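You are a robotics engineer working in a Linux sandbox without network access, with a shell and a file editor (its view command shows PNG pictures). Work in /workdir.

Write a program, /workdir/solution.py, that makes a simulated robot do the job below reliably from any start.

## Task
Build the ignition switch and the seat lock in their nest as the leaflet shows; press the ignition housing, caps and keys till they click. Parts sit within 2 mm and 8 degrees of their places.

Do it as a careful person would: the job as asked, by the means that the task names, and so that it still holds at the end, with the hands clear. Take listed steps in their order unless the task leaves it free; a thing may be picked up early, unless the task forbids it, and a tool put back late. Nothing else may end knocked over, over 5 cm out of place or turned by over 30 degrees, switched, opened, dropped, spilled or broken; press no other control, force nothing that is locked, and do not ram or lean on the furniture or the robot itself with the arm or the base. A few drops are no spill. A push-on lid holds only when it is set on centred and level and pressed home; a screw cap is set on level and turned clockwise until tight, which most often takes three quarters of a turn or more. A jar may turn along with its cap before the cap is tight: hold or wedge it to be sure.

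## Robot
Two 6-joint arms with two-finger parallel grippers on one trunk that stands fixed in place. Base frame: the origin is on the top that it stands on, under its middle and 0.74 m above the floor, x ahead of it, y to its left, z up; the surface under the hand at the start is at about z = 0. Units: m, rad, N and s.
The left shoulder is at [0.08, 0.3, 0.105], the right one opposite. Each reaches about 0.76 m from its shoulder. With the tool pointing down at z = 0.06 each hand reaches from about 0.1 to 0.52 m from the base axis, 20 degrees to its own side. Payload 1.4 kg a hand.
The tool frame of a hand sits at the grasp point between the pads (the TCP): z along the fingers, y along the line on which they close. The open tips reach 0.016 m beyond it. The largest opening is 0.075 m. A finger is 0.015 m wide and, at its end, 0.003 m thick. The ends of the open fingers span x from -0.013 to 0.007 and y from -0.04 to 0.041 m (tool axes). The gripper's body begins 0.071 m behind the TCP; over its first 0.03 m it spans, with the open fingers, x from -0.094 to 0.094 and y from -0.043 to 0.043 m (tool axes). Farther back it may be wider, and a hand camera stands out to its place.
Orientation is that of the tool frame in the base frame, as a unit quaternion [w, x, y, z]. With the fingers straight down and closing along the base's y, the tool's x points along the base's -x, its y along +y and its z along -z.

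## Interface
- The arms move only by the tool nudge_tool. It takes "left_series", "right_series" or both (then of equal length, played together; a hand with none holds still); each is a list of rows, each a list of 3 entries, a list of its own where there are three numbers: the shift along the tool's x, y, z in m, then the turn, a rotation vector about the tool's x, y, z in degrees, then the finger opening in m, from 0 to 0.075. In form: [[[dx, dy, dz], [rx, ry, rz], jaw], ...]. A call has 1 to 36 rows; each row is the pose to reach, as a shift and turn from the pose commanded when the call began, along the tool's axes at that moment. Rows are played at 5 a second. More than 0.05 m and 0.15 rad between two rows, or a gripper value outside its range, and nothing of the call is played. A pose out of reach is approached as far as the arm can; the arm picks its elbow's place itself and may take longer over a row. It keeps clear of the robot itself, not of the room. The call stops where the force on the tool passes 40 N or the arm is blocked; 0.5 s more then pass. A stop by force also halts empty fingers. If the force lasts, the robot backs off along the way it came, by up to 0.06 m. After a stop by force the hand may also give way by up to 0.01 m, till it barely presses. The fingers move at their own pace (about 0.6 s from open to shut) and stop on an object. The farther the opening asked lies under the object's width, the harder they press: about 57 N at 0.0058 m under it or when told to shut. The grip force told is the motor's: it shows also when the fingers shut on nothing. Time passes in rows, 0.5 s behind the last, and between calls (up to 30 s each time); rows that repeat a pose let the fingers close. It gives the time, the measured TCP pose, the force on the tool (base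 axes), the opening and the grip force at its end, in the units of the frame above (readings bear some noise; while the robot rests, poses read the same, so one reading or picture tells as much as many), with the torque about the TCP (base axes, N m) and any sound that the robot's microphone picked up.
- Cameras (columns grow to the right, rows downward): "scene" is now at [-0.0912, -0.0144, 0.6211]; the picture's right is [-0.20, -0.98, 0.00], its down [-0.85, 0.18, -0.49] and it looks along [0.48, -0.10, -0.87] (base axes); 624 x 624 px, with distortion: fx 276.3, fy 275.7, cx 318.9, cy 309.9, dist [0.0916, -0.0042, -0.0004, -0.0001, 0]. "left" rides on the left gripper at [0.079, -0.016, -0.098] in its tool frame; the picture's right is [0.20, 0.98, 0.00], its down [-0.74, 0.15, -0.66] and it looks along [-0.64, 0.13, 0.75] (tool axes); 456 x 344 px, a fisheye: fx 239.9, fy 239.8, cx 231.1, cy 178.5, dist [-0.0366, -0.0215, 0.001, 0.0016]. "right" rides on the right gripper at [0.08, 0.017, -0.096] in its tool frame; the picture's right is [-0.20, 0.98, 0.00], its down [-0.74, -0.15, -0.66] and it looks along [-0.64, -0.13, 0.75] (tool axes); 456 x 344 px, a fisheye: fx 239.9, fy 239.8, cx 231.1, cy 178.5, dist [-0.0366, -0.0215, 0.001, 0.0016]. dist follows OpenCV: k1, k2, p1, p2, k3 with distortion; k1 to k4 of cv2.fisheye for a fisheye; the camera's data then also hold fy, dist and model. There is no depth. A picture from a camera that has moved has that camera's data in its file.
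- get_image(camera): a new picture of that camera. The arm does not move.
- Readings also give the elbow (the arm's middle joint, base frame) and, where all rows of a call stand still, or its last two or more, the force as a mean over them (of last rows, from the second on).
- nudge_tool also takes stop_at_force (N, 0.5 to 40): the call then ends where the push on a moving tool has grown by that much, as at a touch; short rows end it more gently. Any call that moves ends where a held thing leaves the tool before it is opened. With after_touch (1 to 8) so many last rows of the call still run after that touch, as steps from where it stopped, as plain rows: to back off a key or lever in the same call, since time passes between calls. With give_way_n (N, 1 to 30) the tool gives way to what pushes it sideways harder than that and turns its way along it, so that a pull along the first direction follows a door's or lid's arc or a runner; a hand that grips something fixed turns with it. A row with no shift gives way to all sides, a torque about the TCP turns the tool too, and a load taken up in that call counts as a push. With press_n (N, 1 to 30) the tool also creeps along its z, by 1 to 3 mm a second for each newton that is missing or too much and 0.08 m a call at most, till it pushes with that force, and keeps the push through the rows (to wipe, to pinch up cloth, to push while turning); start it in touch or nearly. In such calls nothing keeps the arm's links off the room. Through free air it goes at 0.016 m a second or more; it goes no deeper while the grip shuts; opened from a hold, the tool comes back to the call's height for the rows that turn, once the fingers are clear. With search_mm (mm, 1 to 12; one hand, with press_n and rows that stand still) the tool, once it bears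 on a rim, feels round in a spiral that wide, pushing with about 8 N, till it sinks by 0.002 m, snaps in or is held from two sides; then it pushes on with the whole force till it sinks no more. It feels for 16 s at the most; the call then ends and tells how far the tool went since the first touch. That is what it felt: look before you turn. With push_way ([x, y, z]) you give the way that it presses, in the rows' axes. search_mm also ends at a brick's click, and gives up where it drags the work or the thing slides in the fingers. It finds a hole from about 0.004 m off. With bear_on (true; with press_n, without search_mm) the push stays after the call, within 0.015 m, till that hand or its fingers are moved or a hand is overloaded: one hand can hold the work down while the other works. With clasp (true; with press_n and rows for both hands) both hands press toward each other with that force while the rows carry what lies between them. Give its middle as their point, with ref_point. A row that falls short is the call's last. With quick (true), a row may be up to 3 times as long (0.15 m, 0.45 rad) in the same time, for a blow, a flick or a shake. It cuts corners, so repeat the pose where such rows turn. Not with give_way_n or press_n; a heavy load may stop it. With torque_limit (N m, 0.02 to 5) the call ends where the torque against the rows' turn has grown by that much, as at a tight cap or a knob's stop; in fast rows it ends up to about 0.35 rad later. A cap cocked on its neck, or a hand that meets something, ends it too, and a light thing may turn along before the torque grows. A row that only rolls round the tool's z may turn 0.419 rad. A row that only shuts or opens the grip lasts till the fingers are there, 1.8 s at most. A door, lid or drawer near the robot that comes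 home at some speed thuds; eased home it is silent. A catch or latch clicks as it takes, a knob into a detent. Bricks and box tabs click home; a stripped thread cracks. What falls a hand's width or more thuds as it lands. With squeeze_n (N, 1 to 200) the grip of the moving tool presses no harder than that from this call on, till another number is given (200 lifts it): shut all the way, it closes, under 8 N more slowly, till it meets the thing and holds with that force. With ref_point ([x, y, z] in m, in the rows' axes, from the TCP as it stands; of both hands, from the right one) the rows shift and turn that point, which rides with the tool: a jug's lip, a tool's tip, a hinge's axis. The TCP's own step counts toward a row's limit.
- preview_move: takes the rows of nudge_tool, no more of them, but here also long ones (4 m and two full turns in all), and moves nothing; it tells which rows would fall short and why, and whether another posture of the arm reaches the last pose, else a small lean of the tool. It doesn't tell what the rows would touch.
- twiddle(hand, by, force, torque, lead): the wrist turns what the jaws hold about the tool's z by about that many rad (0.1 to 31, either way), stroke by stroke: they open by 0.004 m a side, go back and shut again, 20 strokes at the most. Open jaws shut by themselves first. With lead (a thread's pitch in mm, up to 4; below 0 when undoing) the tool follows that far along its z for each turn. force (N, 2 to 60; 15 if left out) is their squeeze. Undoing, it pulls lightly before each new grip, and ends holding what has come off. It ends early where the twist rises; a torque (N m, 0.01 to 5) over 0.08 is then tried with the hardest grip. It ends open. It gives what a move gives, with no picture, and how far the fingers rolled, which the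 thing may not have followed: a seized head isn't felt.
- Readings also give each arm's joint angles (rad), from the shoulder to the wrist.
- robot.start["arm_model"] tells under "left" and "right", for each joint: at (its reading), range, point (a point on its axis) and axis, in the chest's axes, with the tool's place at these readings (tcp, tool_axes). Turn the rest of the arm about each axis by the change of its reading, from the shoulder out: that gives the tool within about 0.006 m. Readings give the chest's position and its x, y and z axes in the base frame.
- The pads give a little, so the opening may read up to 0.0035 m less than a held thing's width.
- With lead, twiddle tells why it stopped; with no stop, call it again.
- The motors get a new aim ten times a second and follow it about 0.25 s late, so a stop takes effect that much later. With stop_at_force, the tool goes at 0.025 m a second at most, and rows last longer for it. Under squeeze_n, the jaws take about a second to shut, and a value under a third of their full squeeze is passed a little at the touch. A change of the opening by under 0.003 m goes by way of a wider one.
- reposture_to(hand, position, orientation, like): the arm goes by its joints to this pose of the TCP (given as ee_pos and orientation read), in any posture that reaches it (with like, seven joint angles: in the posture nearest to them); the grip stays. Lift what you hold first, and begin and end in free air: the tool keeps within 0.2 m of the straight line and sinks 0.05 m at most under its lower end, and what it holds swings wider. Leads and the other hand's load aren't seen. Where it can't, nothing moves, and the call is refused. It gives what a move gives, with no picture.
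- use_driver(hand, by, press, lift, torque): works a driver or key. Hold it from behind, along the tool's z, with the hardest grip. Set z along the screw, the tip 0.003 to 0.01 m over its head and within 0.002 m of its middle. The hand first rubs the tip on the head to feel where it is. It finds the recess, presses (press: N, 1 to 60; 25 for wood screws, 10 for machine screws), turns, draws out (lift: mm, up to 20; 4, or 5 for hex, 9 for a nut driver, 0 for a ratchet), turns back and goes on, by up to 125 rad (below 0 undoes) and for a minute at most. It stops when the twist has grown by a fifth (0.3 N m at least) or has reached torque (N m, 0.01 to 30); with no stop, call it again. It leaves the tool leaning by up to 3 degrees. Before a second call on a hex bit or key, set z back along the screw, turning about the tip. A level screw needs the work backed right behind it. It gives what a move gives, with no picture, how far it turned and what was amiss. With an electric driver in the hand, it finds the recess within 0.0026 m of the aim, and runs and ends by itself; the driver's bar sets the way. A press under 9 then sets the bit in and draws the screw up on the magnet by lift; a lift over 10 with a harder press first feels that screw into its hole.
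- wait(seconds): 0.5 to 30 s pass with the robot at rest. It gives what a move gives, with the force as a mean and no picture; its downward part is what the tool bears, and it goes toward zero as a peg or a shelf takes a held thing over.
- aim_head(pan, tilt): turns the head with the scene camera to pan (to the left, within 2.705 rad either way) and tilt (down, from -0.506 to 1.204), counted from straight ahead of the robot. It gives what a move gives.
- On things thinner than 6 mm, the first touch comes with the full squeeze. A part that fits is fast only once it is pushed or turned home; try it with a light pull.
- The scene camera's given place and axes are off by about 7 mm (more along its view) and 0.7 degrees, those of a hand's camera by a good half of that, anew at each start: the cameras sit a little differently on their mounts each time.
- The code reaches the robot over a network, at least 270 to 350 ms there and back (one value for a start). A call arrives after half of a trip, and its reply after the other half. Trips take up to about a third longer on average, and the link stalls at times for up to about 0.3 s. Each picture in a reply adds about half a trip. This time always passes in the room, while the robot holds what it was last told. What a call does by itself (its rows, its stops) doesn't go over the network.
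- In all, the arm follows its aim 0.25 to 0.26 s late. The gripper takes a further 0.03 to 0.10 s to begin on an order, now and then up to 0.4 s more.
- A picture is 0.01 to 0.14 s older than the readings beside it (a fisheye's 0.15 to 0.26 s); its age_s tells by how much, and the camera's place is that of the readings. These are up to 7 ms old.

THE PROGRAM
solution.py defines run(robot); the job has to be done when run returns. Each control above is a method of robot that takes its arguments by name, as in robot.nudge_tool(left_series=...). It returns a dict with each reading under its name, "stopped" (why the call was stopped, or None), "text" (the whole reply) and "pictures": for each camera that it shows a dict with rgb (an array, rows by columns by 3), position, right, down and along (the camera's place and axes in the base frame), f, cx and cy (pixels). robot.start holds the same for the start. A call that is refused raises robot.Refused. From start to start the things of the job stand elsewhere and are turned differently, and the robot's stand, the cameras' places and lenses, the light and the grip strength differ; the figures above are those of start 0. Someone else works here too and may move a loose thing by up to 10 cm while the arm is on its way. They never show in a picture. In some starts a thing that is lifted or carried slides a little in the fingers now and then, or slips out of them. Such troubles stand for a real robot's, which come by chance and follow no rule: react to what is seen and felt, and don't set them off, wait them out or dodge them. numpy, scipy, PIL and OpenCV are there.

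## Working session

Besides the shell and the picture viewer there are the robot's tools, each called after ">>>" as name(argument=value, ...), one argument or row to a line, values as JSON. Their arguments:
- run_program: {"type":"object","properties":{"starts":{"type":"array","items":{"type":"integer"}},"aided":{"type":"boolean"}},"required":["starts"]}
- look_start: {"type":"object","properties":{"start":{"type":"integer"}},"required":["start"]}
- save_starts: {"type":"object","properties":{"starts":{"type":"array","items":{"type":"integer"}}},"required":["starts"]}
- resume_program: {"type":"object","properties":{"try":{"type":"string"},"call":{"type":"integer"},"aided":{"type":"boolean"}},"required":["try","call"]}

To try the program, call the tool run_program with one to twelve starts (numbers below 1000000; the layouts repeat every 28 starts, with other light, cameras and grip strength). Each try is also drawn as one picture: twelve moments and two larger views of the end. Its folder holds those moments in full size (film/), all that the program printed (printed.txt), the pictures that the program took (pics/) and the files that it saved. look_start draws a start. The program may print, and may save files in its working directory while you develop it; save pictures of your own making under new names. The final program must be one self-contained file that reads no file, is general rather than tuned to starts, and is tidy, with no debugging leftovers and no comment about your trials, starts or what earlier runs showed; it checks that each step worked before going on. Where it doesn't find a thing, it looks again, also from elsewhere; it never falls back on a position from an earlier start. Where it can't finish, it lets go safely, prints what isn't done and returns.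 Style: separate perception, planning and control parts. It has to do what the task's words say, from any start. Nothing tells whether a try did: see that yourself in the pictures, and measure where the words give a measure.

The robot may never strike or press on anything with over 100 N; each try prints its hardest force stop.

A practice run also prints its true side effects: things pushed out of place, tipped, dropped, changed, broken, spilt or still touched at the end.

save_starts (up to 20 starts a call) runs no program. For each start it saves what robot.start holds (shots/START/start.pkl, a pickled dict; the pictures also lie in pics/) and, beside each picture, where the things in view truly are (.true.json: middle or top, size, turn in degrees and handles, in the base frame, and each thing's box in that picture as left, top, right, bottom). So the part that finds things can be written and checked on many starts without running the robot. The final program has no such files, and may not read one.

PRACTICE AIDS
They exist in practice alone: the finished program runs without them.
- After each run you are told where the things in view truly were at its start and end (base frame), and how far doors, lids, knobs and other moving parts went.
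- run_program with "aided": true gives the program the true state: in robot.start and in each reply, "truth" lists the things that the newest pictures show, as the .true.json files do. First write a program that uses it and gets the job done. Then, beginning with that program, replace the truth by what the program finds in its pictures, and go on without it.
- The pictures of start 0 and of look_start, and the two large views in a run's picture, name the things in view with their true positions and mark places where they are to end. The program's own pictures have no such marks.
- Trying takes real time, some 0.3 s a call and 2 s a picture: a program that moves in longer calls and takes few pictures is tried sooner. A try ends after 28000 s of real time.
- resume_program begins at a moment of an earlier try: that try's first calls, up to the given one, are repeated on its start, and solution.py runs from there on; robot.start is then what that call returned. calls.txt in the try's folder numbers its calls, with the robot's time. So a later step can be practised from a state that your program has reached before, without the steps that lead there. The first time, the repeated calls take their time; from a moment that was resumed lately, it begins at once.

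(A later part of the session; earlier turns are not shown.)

```bash
cd /workdir; cat src/d_vision.py src/e_kinematics.py
```

```text
# ======================================================================== perception: pictures

def blur(image, sigma):
    return cv2.GaussianBlur(image, (0, 0), sigma).reshape(image.shape)


def sample(image, pixels):
    return cv2.remap(image, pixels.astype(np.float32), None, cv2.INTER_LINEAR)


class View:
    """One picture: its lens, its camera's pose, and its colours as tones against the mat."""

    GLARE = 1.8         # highlights are cut off at this multiple of the mat's colour
    HAND_ROWS = 262     # the gripper's body fills a hand camera's picture below this row

    def __init__(self, picture):
        u, _, vt = np.linalg.svd(np.array([picture["right"], picture["down"], picture["along"]]).T)
        self.pose = frame(u @ vt, picture["position"])
        self.focal = np.array([picture["f"], picture["fy"]])
        self.centre = np.array([picture["cx"], picture["cy"]])
        self.rgb = np.asarray(picture["rgb"], np.float32)
        self.valid = np.ones(self.rgb.shape[:2], np.float32)
        k, angle = picture["dist"], np.linspace(0, 1.15, 600)
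        if picture["model"] == "fisheye":
            radius = angle * np.polyval([k[3], k[2], k[1], k[0], 1], angle ** 2)
            self.valid[self.rgb.max(2) < 3] = 0
            self.valid[self.HAND_ROWS:] = 0
        else:
            angle = angle[angle < 1.0]
            radius = np.tan(angle) * np.polyval([k[4], k[1], k[0], 1], np.tan(angle) ** 2)
        self.lens = angle, radius
        self.fingers = []
        self.tones = self._tones()

    def _tones(self):
        colours = self.rgb[::4, ::4][self.valid[::4, ::4] > 0]
        blueness = (colours[:, 2] - colours[:, 0]) / (colours.sum(1) + 60)
        mat = np.median(colours[blueness > np.percentile(blueness, 95) - 0.03], axis=0)
        light = np.minimum(self.rgb / mat, self.GLARE) ** 2
        return np.dstack([(light.mean(2) - 1) / 2, light[..., 0] - light[..., 2]]).astype(np.float32)

    @property
    def eye(self):
        return self.pose[:3, 3]

    def pixels(self, points):
        seen = apply(inverse(self.pose), points)
        off_axis = np.hypot(seen[..., 0], seen[..., 1]) + 1e-12
        radius = np.interp(np.arctan2(off_axis, seen[..., 2]), *self.lens, right=3)
        return seen[..., :2] * (radius / off_axis)[..., None] * self.focal + self.centre

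    def rays(self, pixels):
        flat = (pixels - self.centre) / self.focal
        radius = np.hypot(flat[..., 0], flat[..., 1]) + 1e-12
        angle = np.interp(radius, *self.lens[::-1])
        seen = np.concatenate([flat * (np.sin(angle) / radius)[..., None], np.cos(angle)[..., None]], -1)
        return seen @ self.pose[:3, :3].T

    def on_level(self, pixels, height):
        rays = self.rays(pixels)
        return self.eye + rays * (height - self.eye[2]) / np.minimum(rays[..., 2:], -1e-3)

    def size_of(self, body):
        """How many pixels across the body appears."""
        return np.ptp(self.pixels(apply(body.pose, body.shape.corners)), axis=0).max()

    def shows(self, point, border=0):
        u, v = self.pixels(point)
        rows, columns = self.valid.shape
        return border <= u < columns - border and border <= v < rows - border and self.valid[int(v), int(u)] > 0


class Patch:
    """The part of a view round some points, on a grid of the given step."""

    def __init__(self, view, points, margin, step, hiding=(), depth=9):
        pixels = view.pixels(points)
        size = np.array(view.valid.shape[::-1])
        self.low = np.clip(pixels.min(0) - margin, -20, size - 10)
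        self.step, self.view = step, view
        high = np.clip(pixels.max(0) + margin, self.low + 12 * step, size + 20)
        self.grid = np.dstack(np.meshgrid(*(np.arange(a, b, step) for a, b in zip(self.low, high))))
        self.rays = view.rays(self.grid).astype(np.float32)
        self.tones = sample(blur(view.tones, 0.45 * step) if step > 1.2 else view.tones, self.grid)
        valid = sample(view.valid, self.grid) > 0.99
        for body in hiding:
            valid &= body.shape.render(body.pose, view.eye, self.rays)[0] >= depth
        self.valid = cv2.erode(valid.astype(np.float32), np.ones((2 * int(np.ceil(2 / step)) + 1,) * 2))

    def detail(self, image, sigma):
        """The image less its surroundings, judged from the valid pixels alone."""
        valid = self.valid[..., None]
        return (image - blur(image * valid, sigma) / (blur(valid, sigma) + 1e-3)) * valid


Match = namedtuple("Match", "score pose")


def best_match(view, shape, poses, reach, hiding=(), across=28):
    """Slides a rendering of each pose over the view by up to reach pixels; the best one.

    The score is 1 for a perfect likeness.  The pose is moved sideways as seen from the camera.
    """
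    points = np.vstack([apply(pose, shape.corners) for pose in poses])
    step = max(0.8, view.size_of(Body(shape, poses[0])) / across)
    model = Patch(view, points, 5 * step, step)
    model.valid[:] = 1
    slack = int(np.ceil(reach / step))
    seen = Patch(view, points, (5 + slack) * step, step, hiding)
    actual = seen.detail(blur(seen.tones, 0.6), 4)
    if any(a < m for a, m in zip(actual.shape, model.tones.shape)):
        return Match(-1, poses[0])
    power = (actual ** 2).sum(2)
    best = Match(-1, poses[0])
    for pose in poses:
        _, face, tones = shape.render(pose, view.eye, model.rays)
        support = cv2.dilate((face >= 0).astype(np.float32), np.ones((5, 5)))
        expected = model.detail(blur(tones, np.hypot(0.6, 0.8 / step)), 4) * support[..., None]
        energy = (expected ** 2).sum(2)
        shared, found, visible = (cv2.matchTemplate(a, b, cv2.TM_CCORR)
                                  for a, b in ((actual, expected), (power, support), (seen.valid, energy)))
        score = 2 * shared / (found + visible + 0.2 * (energy.sum() - visible) + 1e-6)
        _, top, _, where = cv2.minMaxLoc(score)
        if top > best.score:
            middle = apply(pose, shape.middle)
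            ray = view.rays(view.pixels(middle) + seen.low - model.low + np.array(where) * step)
            moved = view.eye + ray * np.linalg.norm(middle - view.eye) - middle
            best = Match(top, frame(origin=moved) @ pose)
    return best


Fit = namedtuple("Fit", "pose information likeness visible")


class Fitter:
    """Fits a shape's pose to a patch; each face's tone is free to differ from its paint."""

    SHARPNESS = 0.8         # blur of the lens, in pixels
    SURROUND = 3.0          # tones are compared with their surroundings over so many grid steps
    PAINT_SPREAD = 0.2
    NOISE = 0.02
    CORRELATION = 12        # so many neighbouring pixels count as one reading

    def __init__(self, patch):
        self.patch = patch
        self.sigma = np.hypot(0.6, self.SHARPNESS / patch.step)
        self.actual = patch.detail(blur(patch.tones, 0.6), self.SURROUND)
        along_u, along_v = np.gradient(patch.rays, axis=1), np.gradient(patch.rays, axis=0)
        area = (np.cross(along_u, along_v) * patch.rays).sum(2, keepdims=True) + 1e-12
        self.dual = np.cross(along_v, patch.rays) / area, np.cross(patch.rays, along_u) / area

    def explain(self, shape, pose):
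        """Renders the shape and chooses the faces' tones; keeps what the pose step needs."""
        patch = self.patch
        self.depth, face, tones = shape.render(pose, patch.view.eye, patch.rays)
        self.body = face >= 0
        counts = np.bincount(face[self.body], minlength=1)
        self.faces = np.argsort(-counts)[:min(30, max(1, (counts >= 3).sum()))]
        layers = blur(np.dstack([tones, face[..., None] == self.faces]).astype(np.float32), self.sigma)
        self.used = cv2.dilate(self.body.astype(np.float32), np.ones((5, 5))) * patch.valid > 0
        detail = patch.detail(layers, self.SURROUND)[self.used]
        actual, self.basis = self.actual[self.used], detail[:, 2:]
        self.weight = np.ones(len(actual), np.float32)
        for _ in range(2):
            self.inverse = np.linalg.inv((self.basis.T * self.weight) @ self.basis + np.eye(len(self.faces))
                                         * self.CORRELATION * (self.NOISE / self.PAINT_SPREAD) ** 2)
            self.repaint = self.inverse @ ((self.basis.T * self.weight) @ (actual - detail[:, :2]))
            self.residual = actual - detail[:, :2] - self.basis @ self.repaint
            error = (self.residual ** 2).sum(1)
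            self.noise = np.median(np.append(error, 0)) + self.NOISE ** 2 / 4
            self.weight = 1 / (1 + error / (9 * self.noise))
        self.image = (layers[..., :2] + layers[..., 2:] @ self.repaint).astype(np.float32)
        self.likeness = 1 - error.sum() / ((actual ** 2).sum() + 1e-6)

    def slopes(self, pose):
        """How the used pixels change with a twist of the pose in its own axes."""
        patch = self.patch
        depth = cv2.erode(self.depth, np.ones((5, 5)))[..., None]
        pull = sum(np.gradient(self.image, axis=axis)[..., None] * (dual / depth)[:, :, None]
                   for axis, dual in zip((1, 0), self.dual)) @ pose[:3, :3]
        points = apply(inverse(pose), patch.view.eye + patch.rays * np.minimum(depth, 1))
        slopes = -np.concatenate([pull, np.cross(points[:, :, None], pull)], -1)
        slopes = slopes.reshape(*depth.shape[:2], 12).astype(np.float32)
        return patch.detail(slopes, self.SURROUND)[self.used].reshape(-1, 2, 6)

    def normal_equations(self, slopes):
        matrix, vector = 0, 0
        for channel in range(2):
            weighted = slopes[:, channel].T.astype(float) * self.weight
            coupling = weighted @ self.basis
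            matrix += weighted @ slopes[:, channel] - coupling @ self.inverse @ coupling.T
            vector += weighted @ self.residual[:, channel]
        scale = 1 / (self.noise * self.CORRELATION)
        return matrix * scale, vector * scale


def fit_pose(view, shape, pose, spread, hiding=(), start=None, across=(30, 70), rounds=4):
    """Refines a pose that is known to within spread (six numbers, or a covariance, in its own axes)."""
    prior = np.linalg.inv(spread if np.ndim(spread) == 2 else np.diag(np.square(spread)))
    found = pose if start is None else start
    for size in across:
        step = max(0.6, view.size_of(Body(shape, found)) / size)
        fitter = Fitter(Patch(view, apply(found, shape.corners), 7 * step, step, hiding))
        for _ in range(rounds):
            fitter.explain(shape, found)
            matrix, vector = fitter.normal_equations(fitter.slopes(found))
            change = np.linalg.solve(matrix + prior, vector - prior @ untwist(inverse(pose) @ found))
            found = found @ twist(change)
            if change @ (matrix + prior) @ change < 0.5:
                break
    visible = (fitter.body * fitter.patch.valid).sum() / (fitter.body.sum() + 1)
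    return Fit(found, matrix, fitter.likeness, visible)


# ======================================================================== perception: the arms' true poses

def read_pose(reply, hand):
    w, x, y, z = reply[f"{hand}_orientation"]
    return frame(Rotation.from_quat([x, y, z, w]).as_matrix(), reply[f"{hand}_ee_pos"])


class Chain:
    """An arm's kinematics as the robot reckons them, in the base frame."""

    # Rough masses of the links (kg), each taken to lie midway to the next joint.
    MASSES = np.array([0.1, 1.4, 1.0, 0.45, 0.4, 0.8])

    def __init__(self, start, hand):
        model = start["arm_model"][hand]
        chest = frame(np.array(start["chest axes"]).T, start["chest position"])
        self.hand = hand
        self.real = [i for i, axis in enumerate(model["axis"]) if any(axis)]
        self.rest = np.array(model["at"])[self.real]
        self.low, self.high = np.array(model["range"])[self.real].T
        self.axes = unit(np.array(model["axis"])[self.real]) @ chest[:3, :3].T
        self.points = apply(chest, np.array(model["point"])[self.real])
        self.tool = chest @ frame(rotation(rotvec(np.array(model["tool_axes"]).T)), model["tcp"])

    def forward(self, joints):
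        """The tool's pose, and the joints' places and axes."""
        axes, origin = np.eye(3), np.zeros(3)
        places, directions = np.empty((6, 3)), np.empty((6, 3))
        for i, (axis, point, angle) in enumerate(zip(self.axes, self.points, joints - self.rest)):
            places[i], directions[i] = axes @ point + origin, axes @ axis
            axes = axes @ rotation(axis * angle)
            origin = places[i] - axes @ point
        return frame(axes, origin) @ self.tool, places, directions

    def pose(self, joints):
        return self.forward(joints)[0]

    def jacobian(self, joints):
        """The tool's pose, and its speed and spin for each joint."""
        pose, places, directions = self.forward(joints)
        return pose, np.vstack([np.cross(directions, pose[:3, 3] - places).T, directions.T])

    def solve(self, pose, guess):
        """The joint angles nearest to the guess that reach the pose, or None; limits are not looked at."""
        joints = np.array(guess, float)
        for _ in range(20):
            reached, jacobian = self.jacobian(joints)
            error = np.concatenate([pose[:3, 3] - reached[:3, 3], rotvec(pose[:3, :3] @ reached[:3, :3].T)])
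            if np.abs(error).max() < 3e-5:
                return joints
            step = np.linalg.solve(jacobian.T @ jacobian + 1e-6 * np.eye(6), jacobian.T @ error)
            joints += step * min(1, 0.6 / np.abs(step).max())
        return None

    def read(self, reply):
        """The joint angles, sharpened by the finer reading of the tool's place."""
        joints = np.array(reply[f"{self.hand}_joint angles"])[self.real]
        pose, jacobian = self.jacobian(joints)
        lever = jacobian[:3]
        miss = np.array(reply[f"{self.hand}_ee_pos"]) - pose[:3, 3]
        return joints + lever.T @ np.linalg.solve(lever @ lever.T + 0.06 * np.eye(3), miss)

    def load(self, joints):
        """The torque of the arm's own weight on each joint."""
        pose, places, directions = self.forward(joints)
        middles = (places + np.vstack([places[1:], pose[:3, 3]])) / 2
        weights = -9.81 * self.MASSES[:, None] * Z
        return np.array([directions[i] @ np.cross(middles[i:] - places[i], weights[i:]).sum(0) for i in range(6)])


# Joint readings, and the side (-1 to 1) on which each joint's play was last taken up.
Stance = namedtuple("Stance", "hand joints sides")
Sighting = namedtuple("Sighting", "stance load landmark seen weight")


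class Calibration:
    """Learns from the hand cameras where the tools truly are in the world.

    The unknowns are the robot's pose in the world, each arm's errors, and the poses of
    the things sighted on the table.  All sightings are adjusted together.
    """

    # name: (expected values, their spreads)
    ARM_ERRORS = {
        "foot": (np.zeros(6), np.repeat([1.0 * MM, 0.003], 3)),
        "offset": (np.zeros(6), np.array([0.012, 0.012, 0.012, 0.04, 0.04, 0.04])),
        "sag": (np.zeros(6), np.array([1, 1, 1, 4, 4, 1]) * 1e-3),
        "play": (np.array([-2.5, 0, 0, -0.5, -0.6, -0.6]) * 1e-3, np.array([1, 0.3, 0.3, 1, 1, 1]) * 1e-3),
        "gain": (np.zeros(6), np.full(6, 1e-5)),
        "mount": (np.zeros(6), np.repeat([4 * MM, 0.004], 3)),
    }
    STAND_SPREAD = np.array([20 * MM, 20 * MM, 3 * MM, 0.004, 0.004, 0.02])
    JITTER = np.repeat([0.2 * MM, 0.001], 3)     # what the model leaves unexplained in a tool's pose
    MID_JOINTS = np.array([0.8, 0.5, 1.3, 1.2, 1.57, 0])

    def __init__(self, chains, mounts, stand):
        self.chains, self.mounts, self.stand = chains, mounts, stand
        blocks = [(np.zeros(6), self.STAND_SPREAD)] + list(self.ARM_ERRORS.values()) * 2
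        self.expected, self.spread = (np.concatenate(column) for column in zip(*blocks))
        self.values = self.expected.copy()
        self.covariance = np.diag(self.spread ** 2)
        size = 6 * len(self.ARM_ERRORS)
        self.slots = {hand: slice(6 + i * size, 6 + (i + 1) * size) for i, hand in enumerate(HANDS)}
        self.landmarks = []
        self.sightings = []

    def errors(self, hand):
        return dict(zip(self.ARM_ERRORS, self.values[self.slots[hand]].reshape(-1, 6)))

    def footing(self, hand):
        """The pose of the base frame in the world, as it holds for this arm."""
        foot = frame(origin=self.chains[hand].points[0])
        return twist(self.values[:6]) @ self.stand @ foot @ twist(self.errors(hand)["foot"]) @ inverse(foot)

    def joint_errors(self, stance, load=None):
        errors = self.errors(stance.hand)
        load = self.chains[stance.hand].load(stance.joints) if load is None else load
        return (errors["offset"] + errors["sag"] * load + errors["play"] * stance.sides
                + errors["gain"] * (stance.joints - self.MID_JOINTS))

    def tool(self, stance):
        return self.footing(stance.hand) @ self.chains[stance.hand].pose(stance.joints + self.joint_errors(stance))

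    def mount(self, hand):
        return twist(self.errors(hand)["mount"]) @ self.mounts[hand]

    def joints_for(self, pose, stance):
        """The readings, near the stance's, at which the tool truly has this pose; or None."""
        true = self.chains[stance.hand].solve(inverse(self.footing(stance.hand)) @ pose,
                                              stance.joints + self.joint_errors(stance))
        if true is None:
            return None
        rough = true - self.joint_errors(stance)
        return true - self.joint_errors(stance._replace(joints=rough))

    def add_landmark(self, pose, spread):
        """A thing that stands still on the table; its number."""
        self.landmarks.append((pose, slice(len(self.values), len(self.values) + 6)))
        self.values, self.expected = np.append(self.values, np.zeros(6)), np.append(self.expected, np.zeros(6))
        self.spread = np.append(self.spread, spread)
        self.covariance = np.pad(self.covariance, (0, 6))
        self.covariance[-6:, -6:] = np.diag(np.square(spread))
        return len(self.landmarks) - 1

    def landmark(self, number):
        pose, slot = self.landmarks[number]
        return twist_about(pose, self.values[slot])

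    def _predict(self, stance, load, landmark):
        """A thing's pose as the camera should see it (the fingers' for no landmark), with its slopes."""
        hand, slopes = stance.hand, np.zeros((6, len(self.values)))
        if landmark is None:
            slopes[:, self.slots[hand]][:, -6:] = -np.eye(6)
            return inverse(self.mount(hand)), slopes, np.zeros((6, 6))
        chain, footing, thing = self.chains[hand], self.footing(hand), self.landmark(landmark)
        tool, places, directions = chain.forward(stance.joints + self.joint_errors(stance, load))
        back = inverse(thing) @ footing
        screws = adjoint(back) @ np.vstack([np.cross(places, directions).T, directions.T])
        by_tool = adjoint(back @ tool)
        slopes[:, :6] = -adjoint(inverse(thing))
        slopes[:, self.slots[hand]] = -np.hstack([
            adjoint(back @ frame(origin=chain.points[0])), screws, screws * load, screws * stance.sides,
            screws * (stance.joints - self.MID_JOINTS), by_tool])
        slopes[:, self.landmarks[landmark][1]] = adjoint(frame(thing[:3, :3].T))
        return inverse(back @ tool @ self.mount(hand)), slopes, by_tool * self.JITTER ** 2 @ by_tool.T

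    def doubt(self, stance, landmark):
        """The covariance of a thing's pose, in its own axes, as seen from this stance."""
        _, slopes, jitter = self._predict(stance, self.chains[stance.hand].load(stance.joints), landmark)
        return slopes @ self.covariance @ slopes.T + jitter

    def add_sighting(self, stance, landmark, seen, covariance):
        """Takes in a thing's pose in the camera's frame, with the covariance in the thing's own axes."""
        load = self.chains[stance.hand].load(stance.joints)
        weight = np.linalg.inv(covariance + self._predict(stance, load, landmark)[2])
        self.sightings.append(Sighting(stance, load, landmark, seen, weight))
        for _ in range(6):
            if self._adjust() < 1:
                break

    def _adjust(self):
        matrix = np.diag(self.spread ** -2)
        vector = (self.expected - self.values) / self.spread ** 2
        for sighting in self.sightings:
            predicted, slopes, _ = self._predict(sighting.stance, sighting.load, sighting.landmark)
            miss = untwist(inverse(predicted) @ sighting.seen)
            pull = slopes.T @ sighting.weight
            if sighting is not self.sightings[-1]:
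                pull /= 1 + max(0, miss @ sighting.weight @ miss - 12) / 12
            matrix += pull @ slopes
            vector += pull @ miss
        self.covariance = np.linalg.inv(matrix)
        step = self.covariance @ vector
        self.values += step
        return step @ vector
```

```bash
cd /workdir; cat dev/geom.py dev/geom.json dev/mods.py; cat solution.py
```

```text
from mods import *
import json,os
PAINT=dict(base=((-.55,.2),(-.45,.28)),plate=((-.05,.55),(.28,.85)),floor=((-.5,.2),(-.45,.28)),label=((.15,.8),(.15,.8)),steel=((-.1,.1),(.05,.55)),
  zinc=((-.12,.12),(.0,.55)),bore=((-.25,.3),(-.6,.1)),black=((-.65,.08),(-.6,.25)),rotor=((.05,.6),(.35,.9)),slot=((-.15,.7),(.05,.8)),chrome=((-.03,.05),(0,.6)),
  blue=((-.15,-.6),(-.1,-.6)),dark=((-.75,.1),(-.75,.1)),finger=((-.62,.2),(-.58,.25)),barrel=((-.22,.12),(-.1,.6)),ear=((-.3,.1),(-.7,.1)),bow=((-.65,.08),(-.6,.2)))
G=dict(
nest=dict(z0=0,bx=41.5,by=87.5,zb=2.7,px=30,py=70,zt=8.6,yi=32,ri=15.3,tw=6.45,tl=24.35,ys=-42,rs=11.3,lw=4.45,ll=17.35,pin=22,rp=2.3,zp=24,zq=28,l1w=23.2,l2w=17.3,lx=-35.9,lh=4.5,zf=3.2),
finger=dict(x0=4,b0=-9,t0=2,x1=4.5,b1=-16,t1=6.5,z1=-2,x2=7,b2=-38,t2=24,z2=-45,x3=8,b3=-42,t3=24,i0=0,i1=0,i2=1.5,zt=16),
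block=dict(r=15,h=14,rr=10.5,hr=19,tw=6,tl=24,th=13,sl=4.4,sw=2.1,sd=15.5),
ignition=dict(r=14,h=21.5,rn=11,hn=29,rb=6.8,rc=7.8,hc=25,rt=8.8,hd=28,ey=22,er=7.5,e0=0,e1=3.5,eh=3.2,fl=5),
seat=dict(r=11,h=21.5,rn=10,hn=29,rb=6.8,rc=7.8,hc=25,rt=8.6,hd=28,ey=16,er=5,e0=12,e1=15,eh=2.2,ll=17,lw=4,lh=10,fl=4),
barrel=dict(r=6.4,z0=3,z1=28,rb=7.3,z2=30.5,rh=7.5,h=34,sl=4.2,sw=1.3,tl=4,tw=1.5),
black=dict(r=14,h=16,rh=5.5,rt=6,hi=13,ri=11.3),
silver=dict(r=12,h=15,rh=5.2,rt=6,hi=12,ri=10.3),
key=dict(bw=12,bt=3,z0=29,z1=35,z2=45,h=51,w0=7,w3=7,lw=3.7,lt=1),
holder=dict(bx=13,by=48,zb=2.7,px=12,py=36,zt=25,sl=4.3,sw=1.4,sy=21),
stand=dict(bx=13,by=48,zb=2.7,px=12,py=36,zt=15,r=7,sy=21),
)
if os.path.exists('/workdir/dev/geom.json'):
    J=json.load(open('/workdir/dev/geom.json'))
    for k,v in J['G'].items(): G[k].update({a:b for a,b in v.items() if a in G[k]})
    PAINT.update(J['P'])
def store(names=(),paints=()):
    J=json.load(open('/workdir/dev/geom.json')) if os.path.exists('/workdir/dev/geom.json') else dict(G={},P={})
    for n in names: J['G'][n]={a:round(float(b),2) for a,b in G[n].items()}
    for n in paints: J['P'][n]=np.round(PAINT[n],2).tolist()
    json.dump(J,open('/workdir/dev/geom.json','w'))
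class NP(Paint): pass
def P(n):
    p=NP(*map(tuple,PAINT[n])); p.name=n; return p
def make(name,g=None,jaw=0):
    g=type('G',(),G[name] if g is None else g)
    if name=='nest':
        s=[block(P('base'),g.z0,g.zb,g.bx,g.by),block(P('plate'),g.zb,g.zt,g.px,g.py),
           Cone(P('floor'),g.zf,g.zt+.01,g.ri,y=g.yi,cut=True),block(P('floor'),g.zf,g.zt+.01,g.tl/2,g.tw,x=-g.tl/2,y=g.yi,cut=True),
           Cone(P('floor'),g.zf,g.zt+.01,g.rs,y=g.ys,cut=True),block(P('floor'),g.zf,g.zt+.01,g.ll/2,g.lw,x=g.ll/2,y=g.ys,cut=True),
           block(P('label'),g.zb,g.zb+.1,g.lh,g.l1w,x=g.lx,y=g.yi),block(P('label'),g.zb,g.zb+.1,g.lh,g.l2w,x=g.lx,y=g.ys)]+[Cone(P('steel'),g.zt,g.zp,g.rp,y=g.yi+a*g.pin) for a in(-1,1)]
    if name=='finger':
        L=[(-66,g.b3,g.x3,g.i2,g.t3),(g.z2,g.b2,g.x2,g.i2,g.t2),(g.z1,g.b1,g.x1,g.i1,g.t1),(g.zt,g.b0,g.x0,g.i0,g.t0)]; s=[]; j=jaw*500
        for a in(1,-1):
            M=[(z,b,x,*sorted([a*(j+i),a*(j+t)])) for z,b,x,i,t in L]; s+=[Wedge(P('finger'),u,v) for u,v in zip(M,M[1:])]
    if name=='block':
        s=[Cone(P('black'),0,g.h,g.r),block(P('black'),0,g.th,g.tl/2,g.tw,x=-g.tl/2),Cone(P('rotor'),g.h,g.hr,g.rr),block(P('slot'),g.sd,40,g.sw,g.sl,cut=True)]
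    if name in('ignition','seat'):
        s=[Cone(P('zinc'),0,g.h,g.r),Cone(P('zinc'),g.h,g.hn,g.rn),Cone(P('bore'),g.fl,g.hc+.1,g.rb,cut=True),Cone(P('zinc'),g.hc,g.hd+.01,g.rc,cut=True),Cone(P('zinc'),g.hd,g.hn+.01,g.rc,g.rt,cut=True),
           block(P('zinc'),g.e0,g.e1-.01,g.er,g.ey)]
        for a in(-1,1): s+=[Cone(P('zinc'),g.e0,g.e1,g.er,y=a*g.ey),Cone(P('ear'),g.e0+(.1 if name=='ignition' else -.1),g.e1+.1,g.eh,y=a*g.ey,cut=True)]
        if name=='seat': s+=[block(P('zinc'),0,g.lh,g.ll/2-4,g.lw,x=g.ll/2+4)]
    if name=='barrel':
        s=[block(P('barrel'),0,g.z0,g.tw,g.tl),Cone(P('barrel'),g.z0,g.z1,g.r),Cone(P('blue'),g.z1,g.z2,g.rb),Cone(P('barrel'),g.z2,g.h,g.rh),block(P('dark'),g.h-6,40,g.sl,g.sw,cut=True)]
    if name in('black','silver'):
        p=P('black' if name=='black' else 'chrome')
        s=[Cone(p,0,g.h,g.r),Cone(P('dark'),.1,g.hi,g.ri,cut=True),Cone(p,g.hi-.1,g.h,g.rh,cut=True),Cone(p,g.h-.8,g.h+.01,g.rh,g.rt,cut=True)]
    if name=='key':
        L=[(z,-w,w,-g.bt,g.bt) for z,w in((g.z0,g.w0),(g.z1,g.bw),(g.z2,g.bw),(g.h,g.w3))]
        s=[Wedge(P('bow'),u,v) for u,v in zip(L,L[1:])]+[block(P('steel'),0,g.z0,g.lw,g.lt)]
    if name in('holder','stand'):
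        s=[block(P('base'),0,g.zb,g.bx,g.by),block(P('plate'),g.zb,g.zt,g.px,g.py)]+[block(P('floor'),6,60,g.sl,g.sw,y=a*g.sy,cut=True) if name=='holder' else Cone(P('floor'),3,60,g.r,y=a*g.sy,cut=True) for a in(-1,1)]
    return Shape(s)
import cam,lib,pickle
MOUNT=dict(left=twist(np.array([78.6,-16.3,-97.7,-599.4,-487.9,1303.5])*MM),right=twist(np.array([78.6,16.3,-97.7,-514.6,-632.2,1689.7])*MM))
_S=pickle.load(open('/workdir/shots/3/start.pkl','rb')); CH={h:Chain(_S,h) for h in HANDS}
def sides(run):
    L=pickle.load(open(f'/workdir/runs/{run}/log.pkl','rb')); st={h:np.zeros(6) for h in HANDS}; last={}; out=[]
    for r in L:
        if 'clock' in r:
            for h in st:
                q=lib.joints(r,h)
                if h in last: st[h]=np.clip(st[h]+(q-last[h])/.003,-1,1)
                last[h]=q
        for k in r['pictures']: out.append(st[k].copy() if k in st else None)
    return out
def load(run,tags=None):
    out=[]; SD=sides(run)
    for i,(r,k,p) in enumerate(cam.pics(run)):
        if k=='scene' or (tags and not r['tag'].startswith(tags)): continue
        v=View(p); v.hand=k; v.run=run; v.tag=r['tag']; st=r['state']; v.truth=r['truth']; v.i=i; v.read=v.pose.copy()
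        v.jaw=st[k+'_opening']; v.state=st; v.chain=CH[k]; v.q=CH[k].read(st); v.tool=CH[k].pose(v.q); v.pose=v.tool@MOUNT[k]; v.side=SD[i]
        v.fingers=[Body(make('finger',jaw=v.jaw),v.tool)]
        out.append(v)
    return out
def things(run):
    s=int(run.split('start')[1])%28; return json.load(open(f'/workdir/shots/{s}/pics/000_scene.true.json'))['things']
def nestpos(run):
    key=max([t['centre'] for t in things(run) if t['name']=='scooter key'],key=lambda c:c[1]); return shift(key[0]-.035,key[1]+.229,0)
def overlay(v,shape,pose,size=300,both=False,pad=8):
    uv=v.pixels(apply(pose,shape.corners)); c=(uv.min(0)+uv.max(0))/2; h=np.ptp(uv,axis=0).max()/2+pad; g=np.linspace(-h,h,size); grid=np.dstack(np.meshgrid(g,g))+c
    im=cam.gam(np.clip(cv2.remap(v.rgb,grid.astype(np.float32),None,cv2.INTER_CUBIC),0,255),.75); d,f,t=shape.render(pose,v.eye,v.rays(grid).astype(np.float32))
    e=np.zeros(f.shape,bool); e[1:]|=f[1:]!=f[:-1]; e[:,1:]|=f[:,1:]!=f[:,:-1]; e&=(np.add.outer(np.arange(size),np.arange(size))%6<3); o=im.copy(); o[e]=(255,40,40)
    return np.vstack([im,o]) if both else o
{"G": {"finger": {"x0": 7.0, "b0": -4.7, "t0": 2.98, "x1": 7.0, "b1": -23.72, "t1": 6.41, "z1": -6.98, "x2": 7.4, "b2": -47.22, "t2": 21.88, "z2": -47.3, "x3": 7.4, "b3": -50.0, "t3": 24.0, "i0": 0.0, "i1": 0.33, "i2": 3.12, "zt": 16.0}, "nest": {"z0": -0.58, "bx": 42.27, "by": 88.19, "zb": 6.17, "px": 29.98, "py": 69.88, "zt": 12.0, "yi": 32.0, "ri": 15.49, "tw": 6.63, "tl": 24.6, "ys": -42.0, "rs": 11.52, "lw": 4.63, "ll": 17.63, "pin": 21.82, "rp": 2.3, "zp": 29.66, "zq": 28.0, "l1w": 23.41, "l2w": 17.19, "lx": -36.12, "lh": 4.86, "zf": 6.89}, "block": {"r": 14.87, "h": 13.99, "rr": 9.91, "hr": 19.0, "tw": 6.02, "tl": 23.93, "th": 14.09, "sl": 4.3, "sw": 2.19, "sd": 15.5}, "ignition":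 {"r": 14.13, "h": 21.51, "rn": 10.55, "hn": 29.0, "rb": 6.72, "rc": 7.8, "hc": 26.5, "rt": 8.8, "hd": 28.3, "ey": 21.95, "er": 7.36, "e0": 0.0, "e1": 5.88, "eh": 3.38, "fl": 7.53}, "seat": {"r": 11.09, "h": 22.79, "rn": 9.24, "hn": 29.0, "rb": 6.6, "rc": 7.8, "hc": 26.5, "rt": 7.56, "hd": 28.3, "ey": 15.4, "er": 5.41, "e0": 9.44, "e1": 12.11, "eh": 2.6, "ll": 17.07, "lw": 4.04, "lh": 12.53, "fl": 7.41}, "black": {"r": 13.9, "h": 16.0, "rh": 5.82, "rt": 6.2, "hi": 13.0, "ri": 11.3}, "barrel": {"r": 6.15, "z0": 3.0, "z1": 29.27, "rb": 7.4, "z2": 33.74, "rh": 6.5, "h": 34.0, "sl": 4.03, "sw": 1.26, "tl": 4.0, "tw": 1.5}, "key": {"bw": 10.67, "bt": 3.0, "z0": 30.29, "z1": 33.71, "z2": 48.41, "h": 51.0, "w0": 6.81, "w3": 8.16, "lw": 3.7, "lt": 1.0}, "silver": {"r": 12.04, "h": 15.0, "rh": 5.33, "rt": 5.8, "hi": 12.0, "ri": 10.3}, "stand": {"bx": 17.26, "by": 53.16, "zb": 2.66, "px": 17.15, "py": 38.19, "zt": 18.61, "r": 6.91, "sy": 21.13}, "holder": {"bx": 17.31, "by": 52.99, "zb": 3.44, "px": 17.1, "py": 38.16, "zt": 33.14, "sl": 4.3, "sw": 1.3, "sy": 21.0}}, "P": {"finger": [[-0.38, -0.01], [-0.41, 0.07]], "base": [[-0.23, -0.0], [-0.15, 0.09]], "floor": [[-0.01, 0.3], [-0.13, 0.12]], "label": [[0.13, 0.44], [0.14, 0.51]], "plate": [[0.03, 0.34], [0.41, 0.83]], "steel": [[0.19, 0.5], [0.35, 0.6]], "black": [[-0.2, 0.01], [-0.22, 0.01]], "rotor": [[0.05, 0.31], [0.5, 0.87]], "slot": [[-0.04, 0.22], [0.01, 0.29]], "bore": [[-0.21, -0.05], [-0.27, -0.07]], "ear": [[-0.24, -0.04], [-0.26, -0.04]], "zinc": [[-0.06, 0.04], [0.09, 0.2]], "dark": [[-0.29, -0.03], [-0.27, -0.02]], "barrel": [[-0.18, -0.01], [-0.06, 0.34]], "blue": [[-0.14, -0.39], [0.01, 0.05]], "chrome": [[-0.06, 0.0], [0.06, 0.29]], "bow": [[-0.25, -0.25], [-0.26, -0.23]]}}# loads src modules into one namespace
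import glob,os
def text(upto='z'): return ''.join(open(f).read() for f in sorted(glob.glob('/workdir/src/*.py')) if os.path.basename(f)[0]<=upto)
for _f in sorted(glob.glob('/workdir/src/*.py')): exec(compile(open(_f).read(),_f,'exec'))
np.set_printoptions(precision=2,suppress=True,linewidth=190)
cv2.setNumThreads(1)
import sys; sys.path.insert(0,'/workdir/dev')
from lib import *
def run(robot):
    d=Dev(robot); rng=np.random.default_rng(int(abs(d.truth[0]['centre'][0])*1000))
    T=[t for t in d.truth if t['size'][2]<0.06]
    k=max([t for t in T if t['name']=='scooter key'],key=lambda t:t['centre'][1])['centre']
    N=np.array([k[0]-.043,k[1]+.223,0]); S=np.array([k[0],k[1]+.53,0])
    leaf=thing(d,'leaflet')['centre']
    def view(h,c,z,tag,spread=70,tilt=8,ahead=(0.0,0.04)):
        for i in range(200):
            az=radial(h,c)+rng.uniform(-spread,spread)
            R=rz(az)@rx(rng.uniform(-tilt,tilt))@ry(-rng.uniform(-tilt,tilt+i*.15))@DOWN
            p=np.array([c[0],c[1],z])+rz(az)@[rng.uniform(*ahead),rng.uniform(-.015,.015),0]
            q,ok=ik(h,p,R)
            if ok and q[3]<1.5 and q[2]>.4 and p[0]<leaf[0]-.14 and np.hypot(p[0],p[1])>.15 and abs(q[0])<1.3 and ik(h,np.r_[p[:2],.1],R)[1]: break
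            p=None
        if p is None: return False
        if np.linalg.norm(d.cmd[h][0][:2]-p[:2])>.06:
            if d.cmd[h][0][2]<.09: d.go(h,np.r_[d.cmd[h][0][:2],.1],hold=0)
            d.go(h,np.r_[p[:2],.1],R,hold=0)
        d.go(h,p,R,jaw=float(rng.choice([.075,.06,.045,.03,0.01])),hold=3); d.pic(h,tag=tag); return True
    for h in ('right','left'):
        o='left' if h=='right' else 'right'
        d.go(o,[.2,.42 if o=='left' else -.42,.12],rz(30 if o=='left' else -30)@DOWN)
        for i in range(9): view(h,N+[0,rng.uniform(-.04,.04),0],rng.uniform(.06,.11),'nest',tilt=12,ahead=(-.01,.04))
        if view(h,N,.07,'nest',spread=20,tilt=2):
            p0,R0=d.cmd[h]; q0=ik(h,p0,R0)[0]
            for j in (0,3,4,5):
                for s in (1,-1):
                    q=q0.copy(); q[j]+=s*.08; d.go(h,*fk(h,q),hold=0); d.go(h,p0,R0,hold=2); d.pic(h,tag='hyst %d %d'%(j,s))
        if h=='left':
            for i in range(3): view(h,S,.08,'stand')
        for t in T:
            c=np.array(t['centre'])
            if np.linalg.norm(c[:2]-BASE[h])>np.linalg.norm(c[:2]-BASE[o]): continue
            z=t['foot_top_z'][1]
            for zz in (.105,max(.06,z+.03),max(.06,z+.03)): view(h,c,zz,t['name'],tilt=4)
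        d.go(h,np.r_[d.cmd[h][0][:2],.11],hold=0)
    d.go('left',[.2,.42,.12],rz(30)@DOWN)
    robot.aim_head(pan=0,tilt=1.1); d.pic('scene',tag='scene')
    d.save()
```

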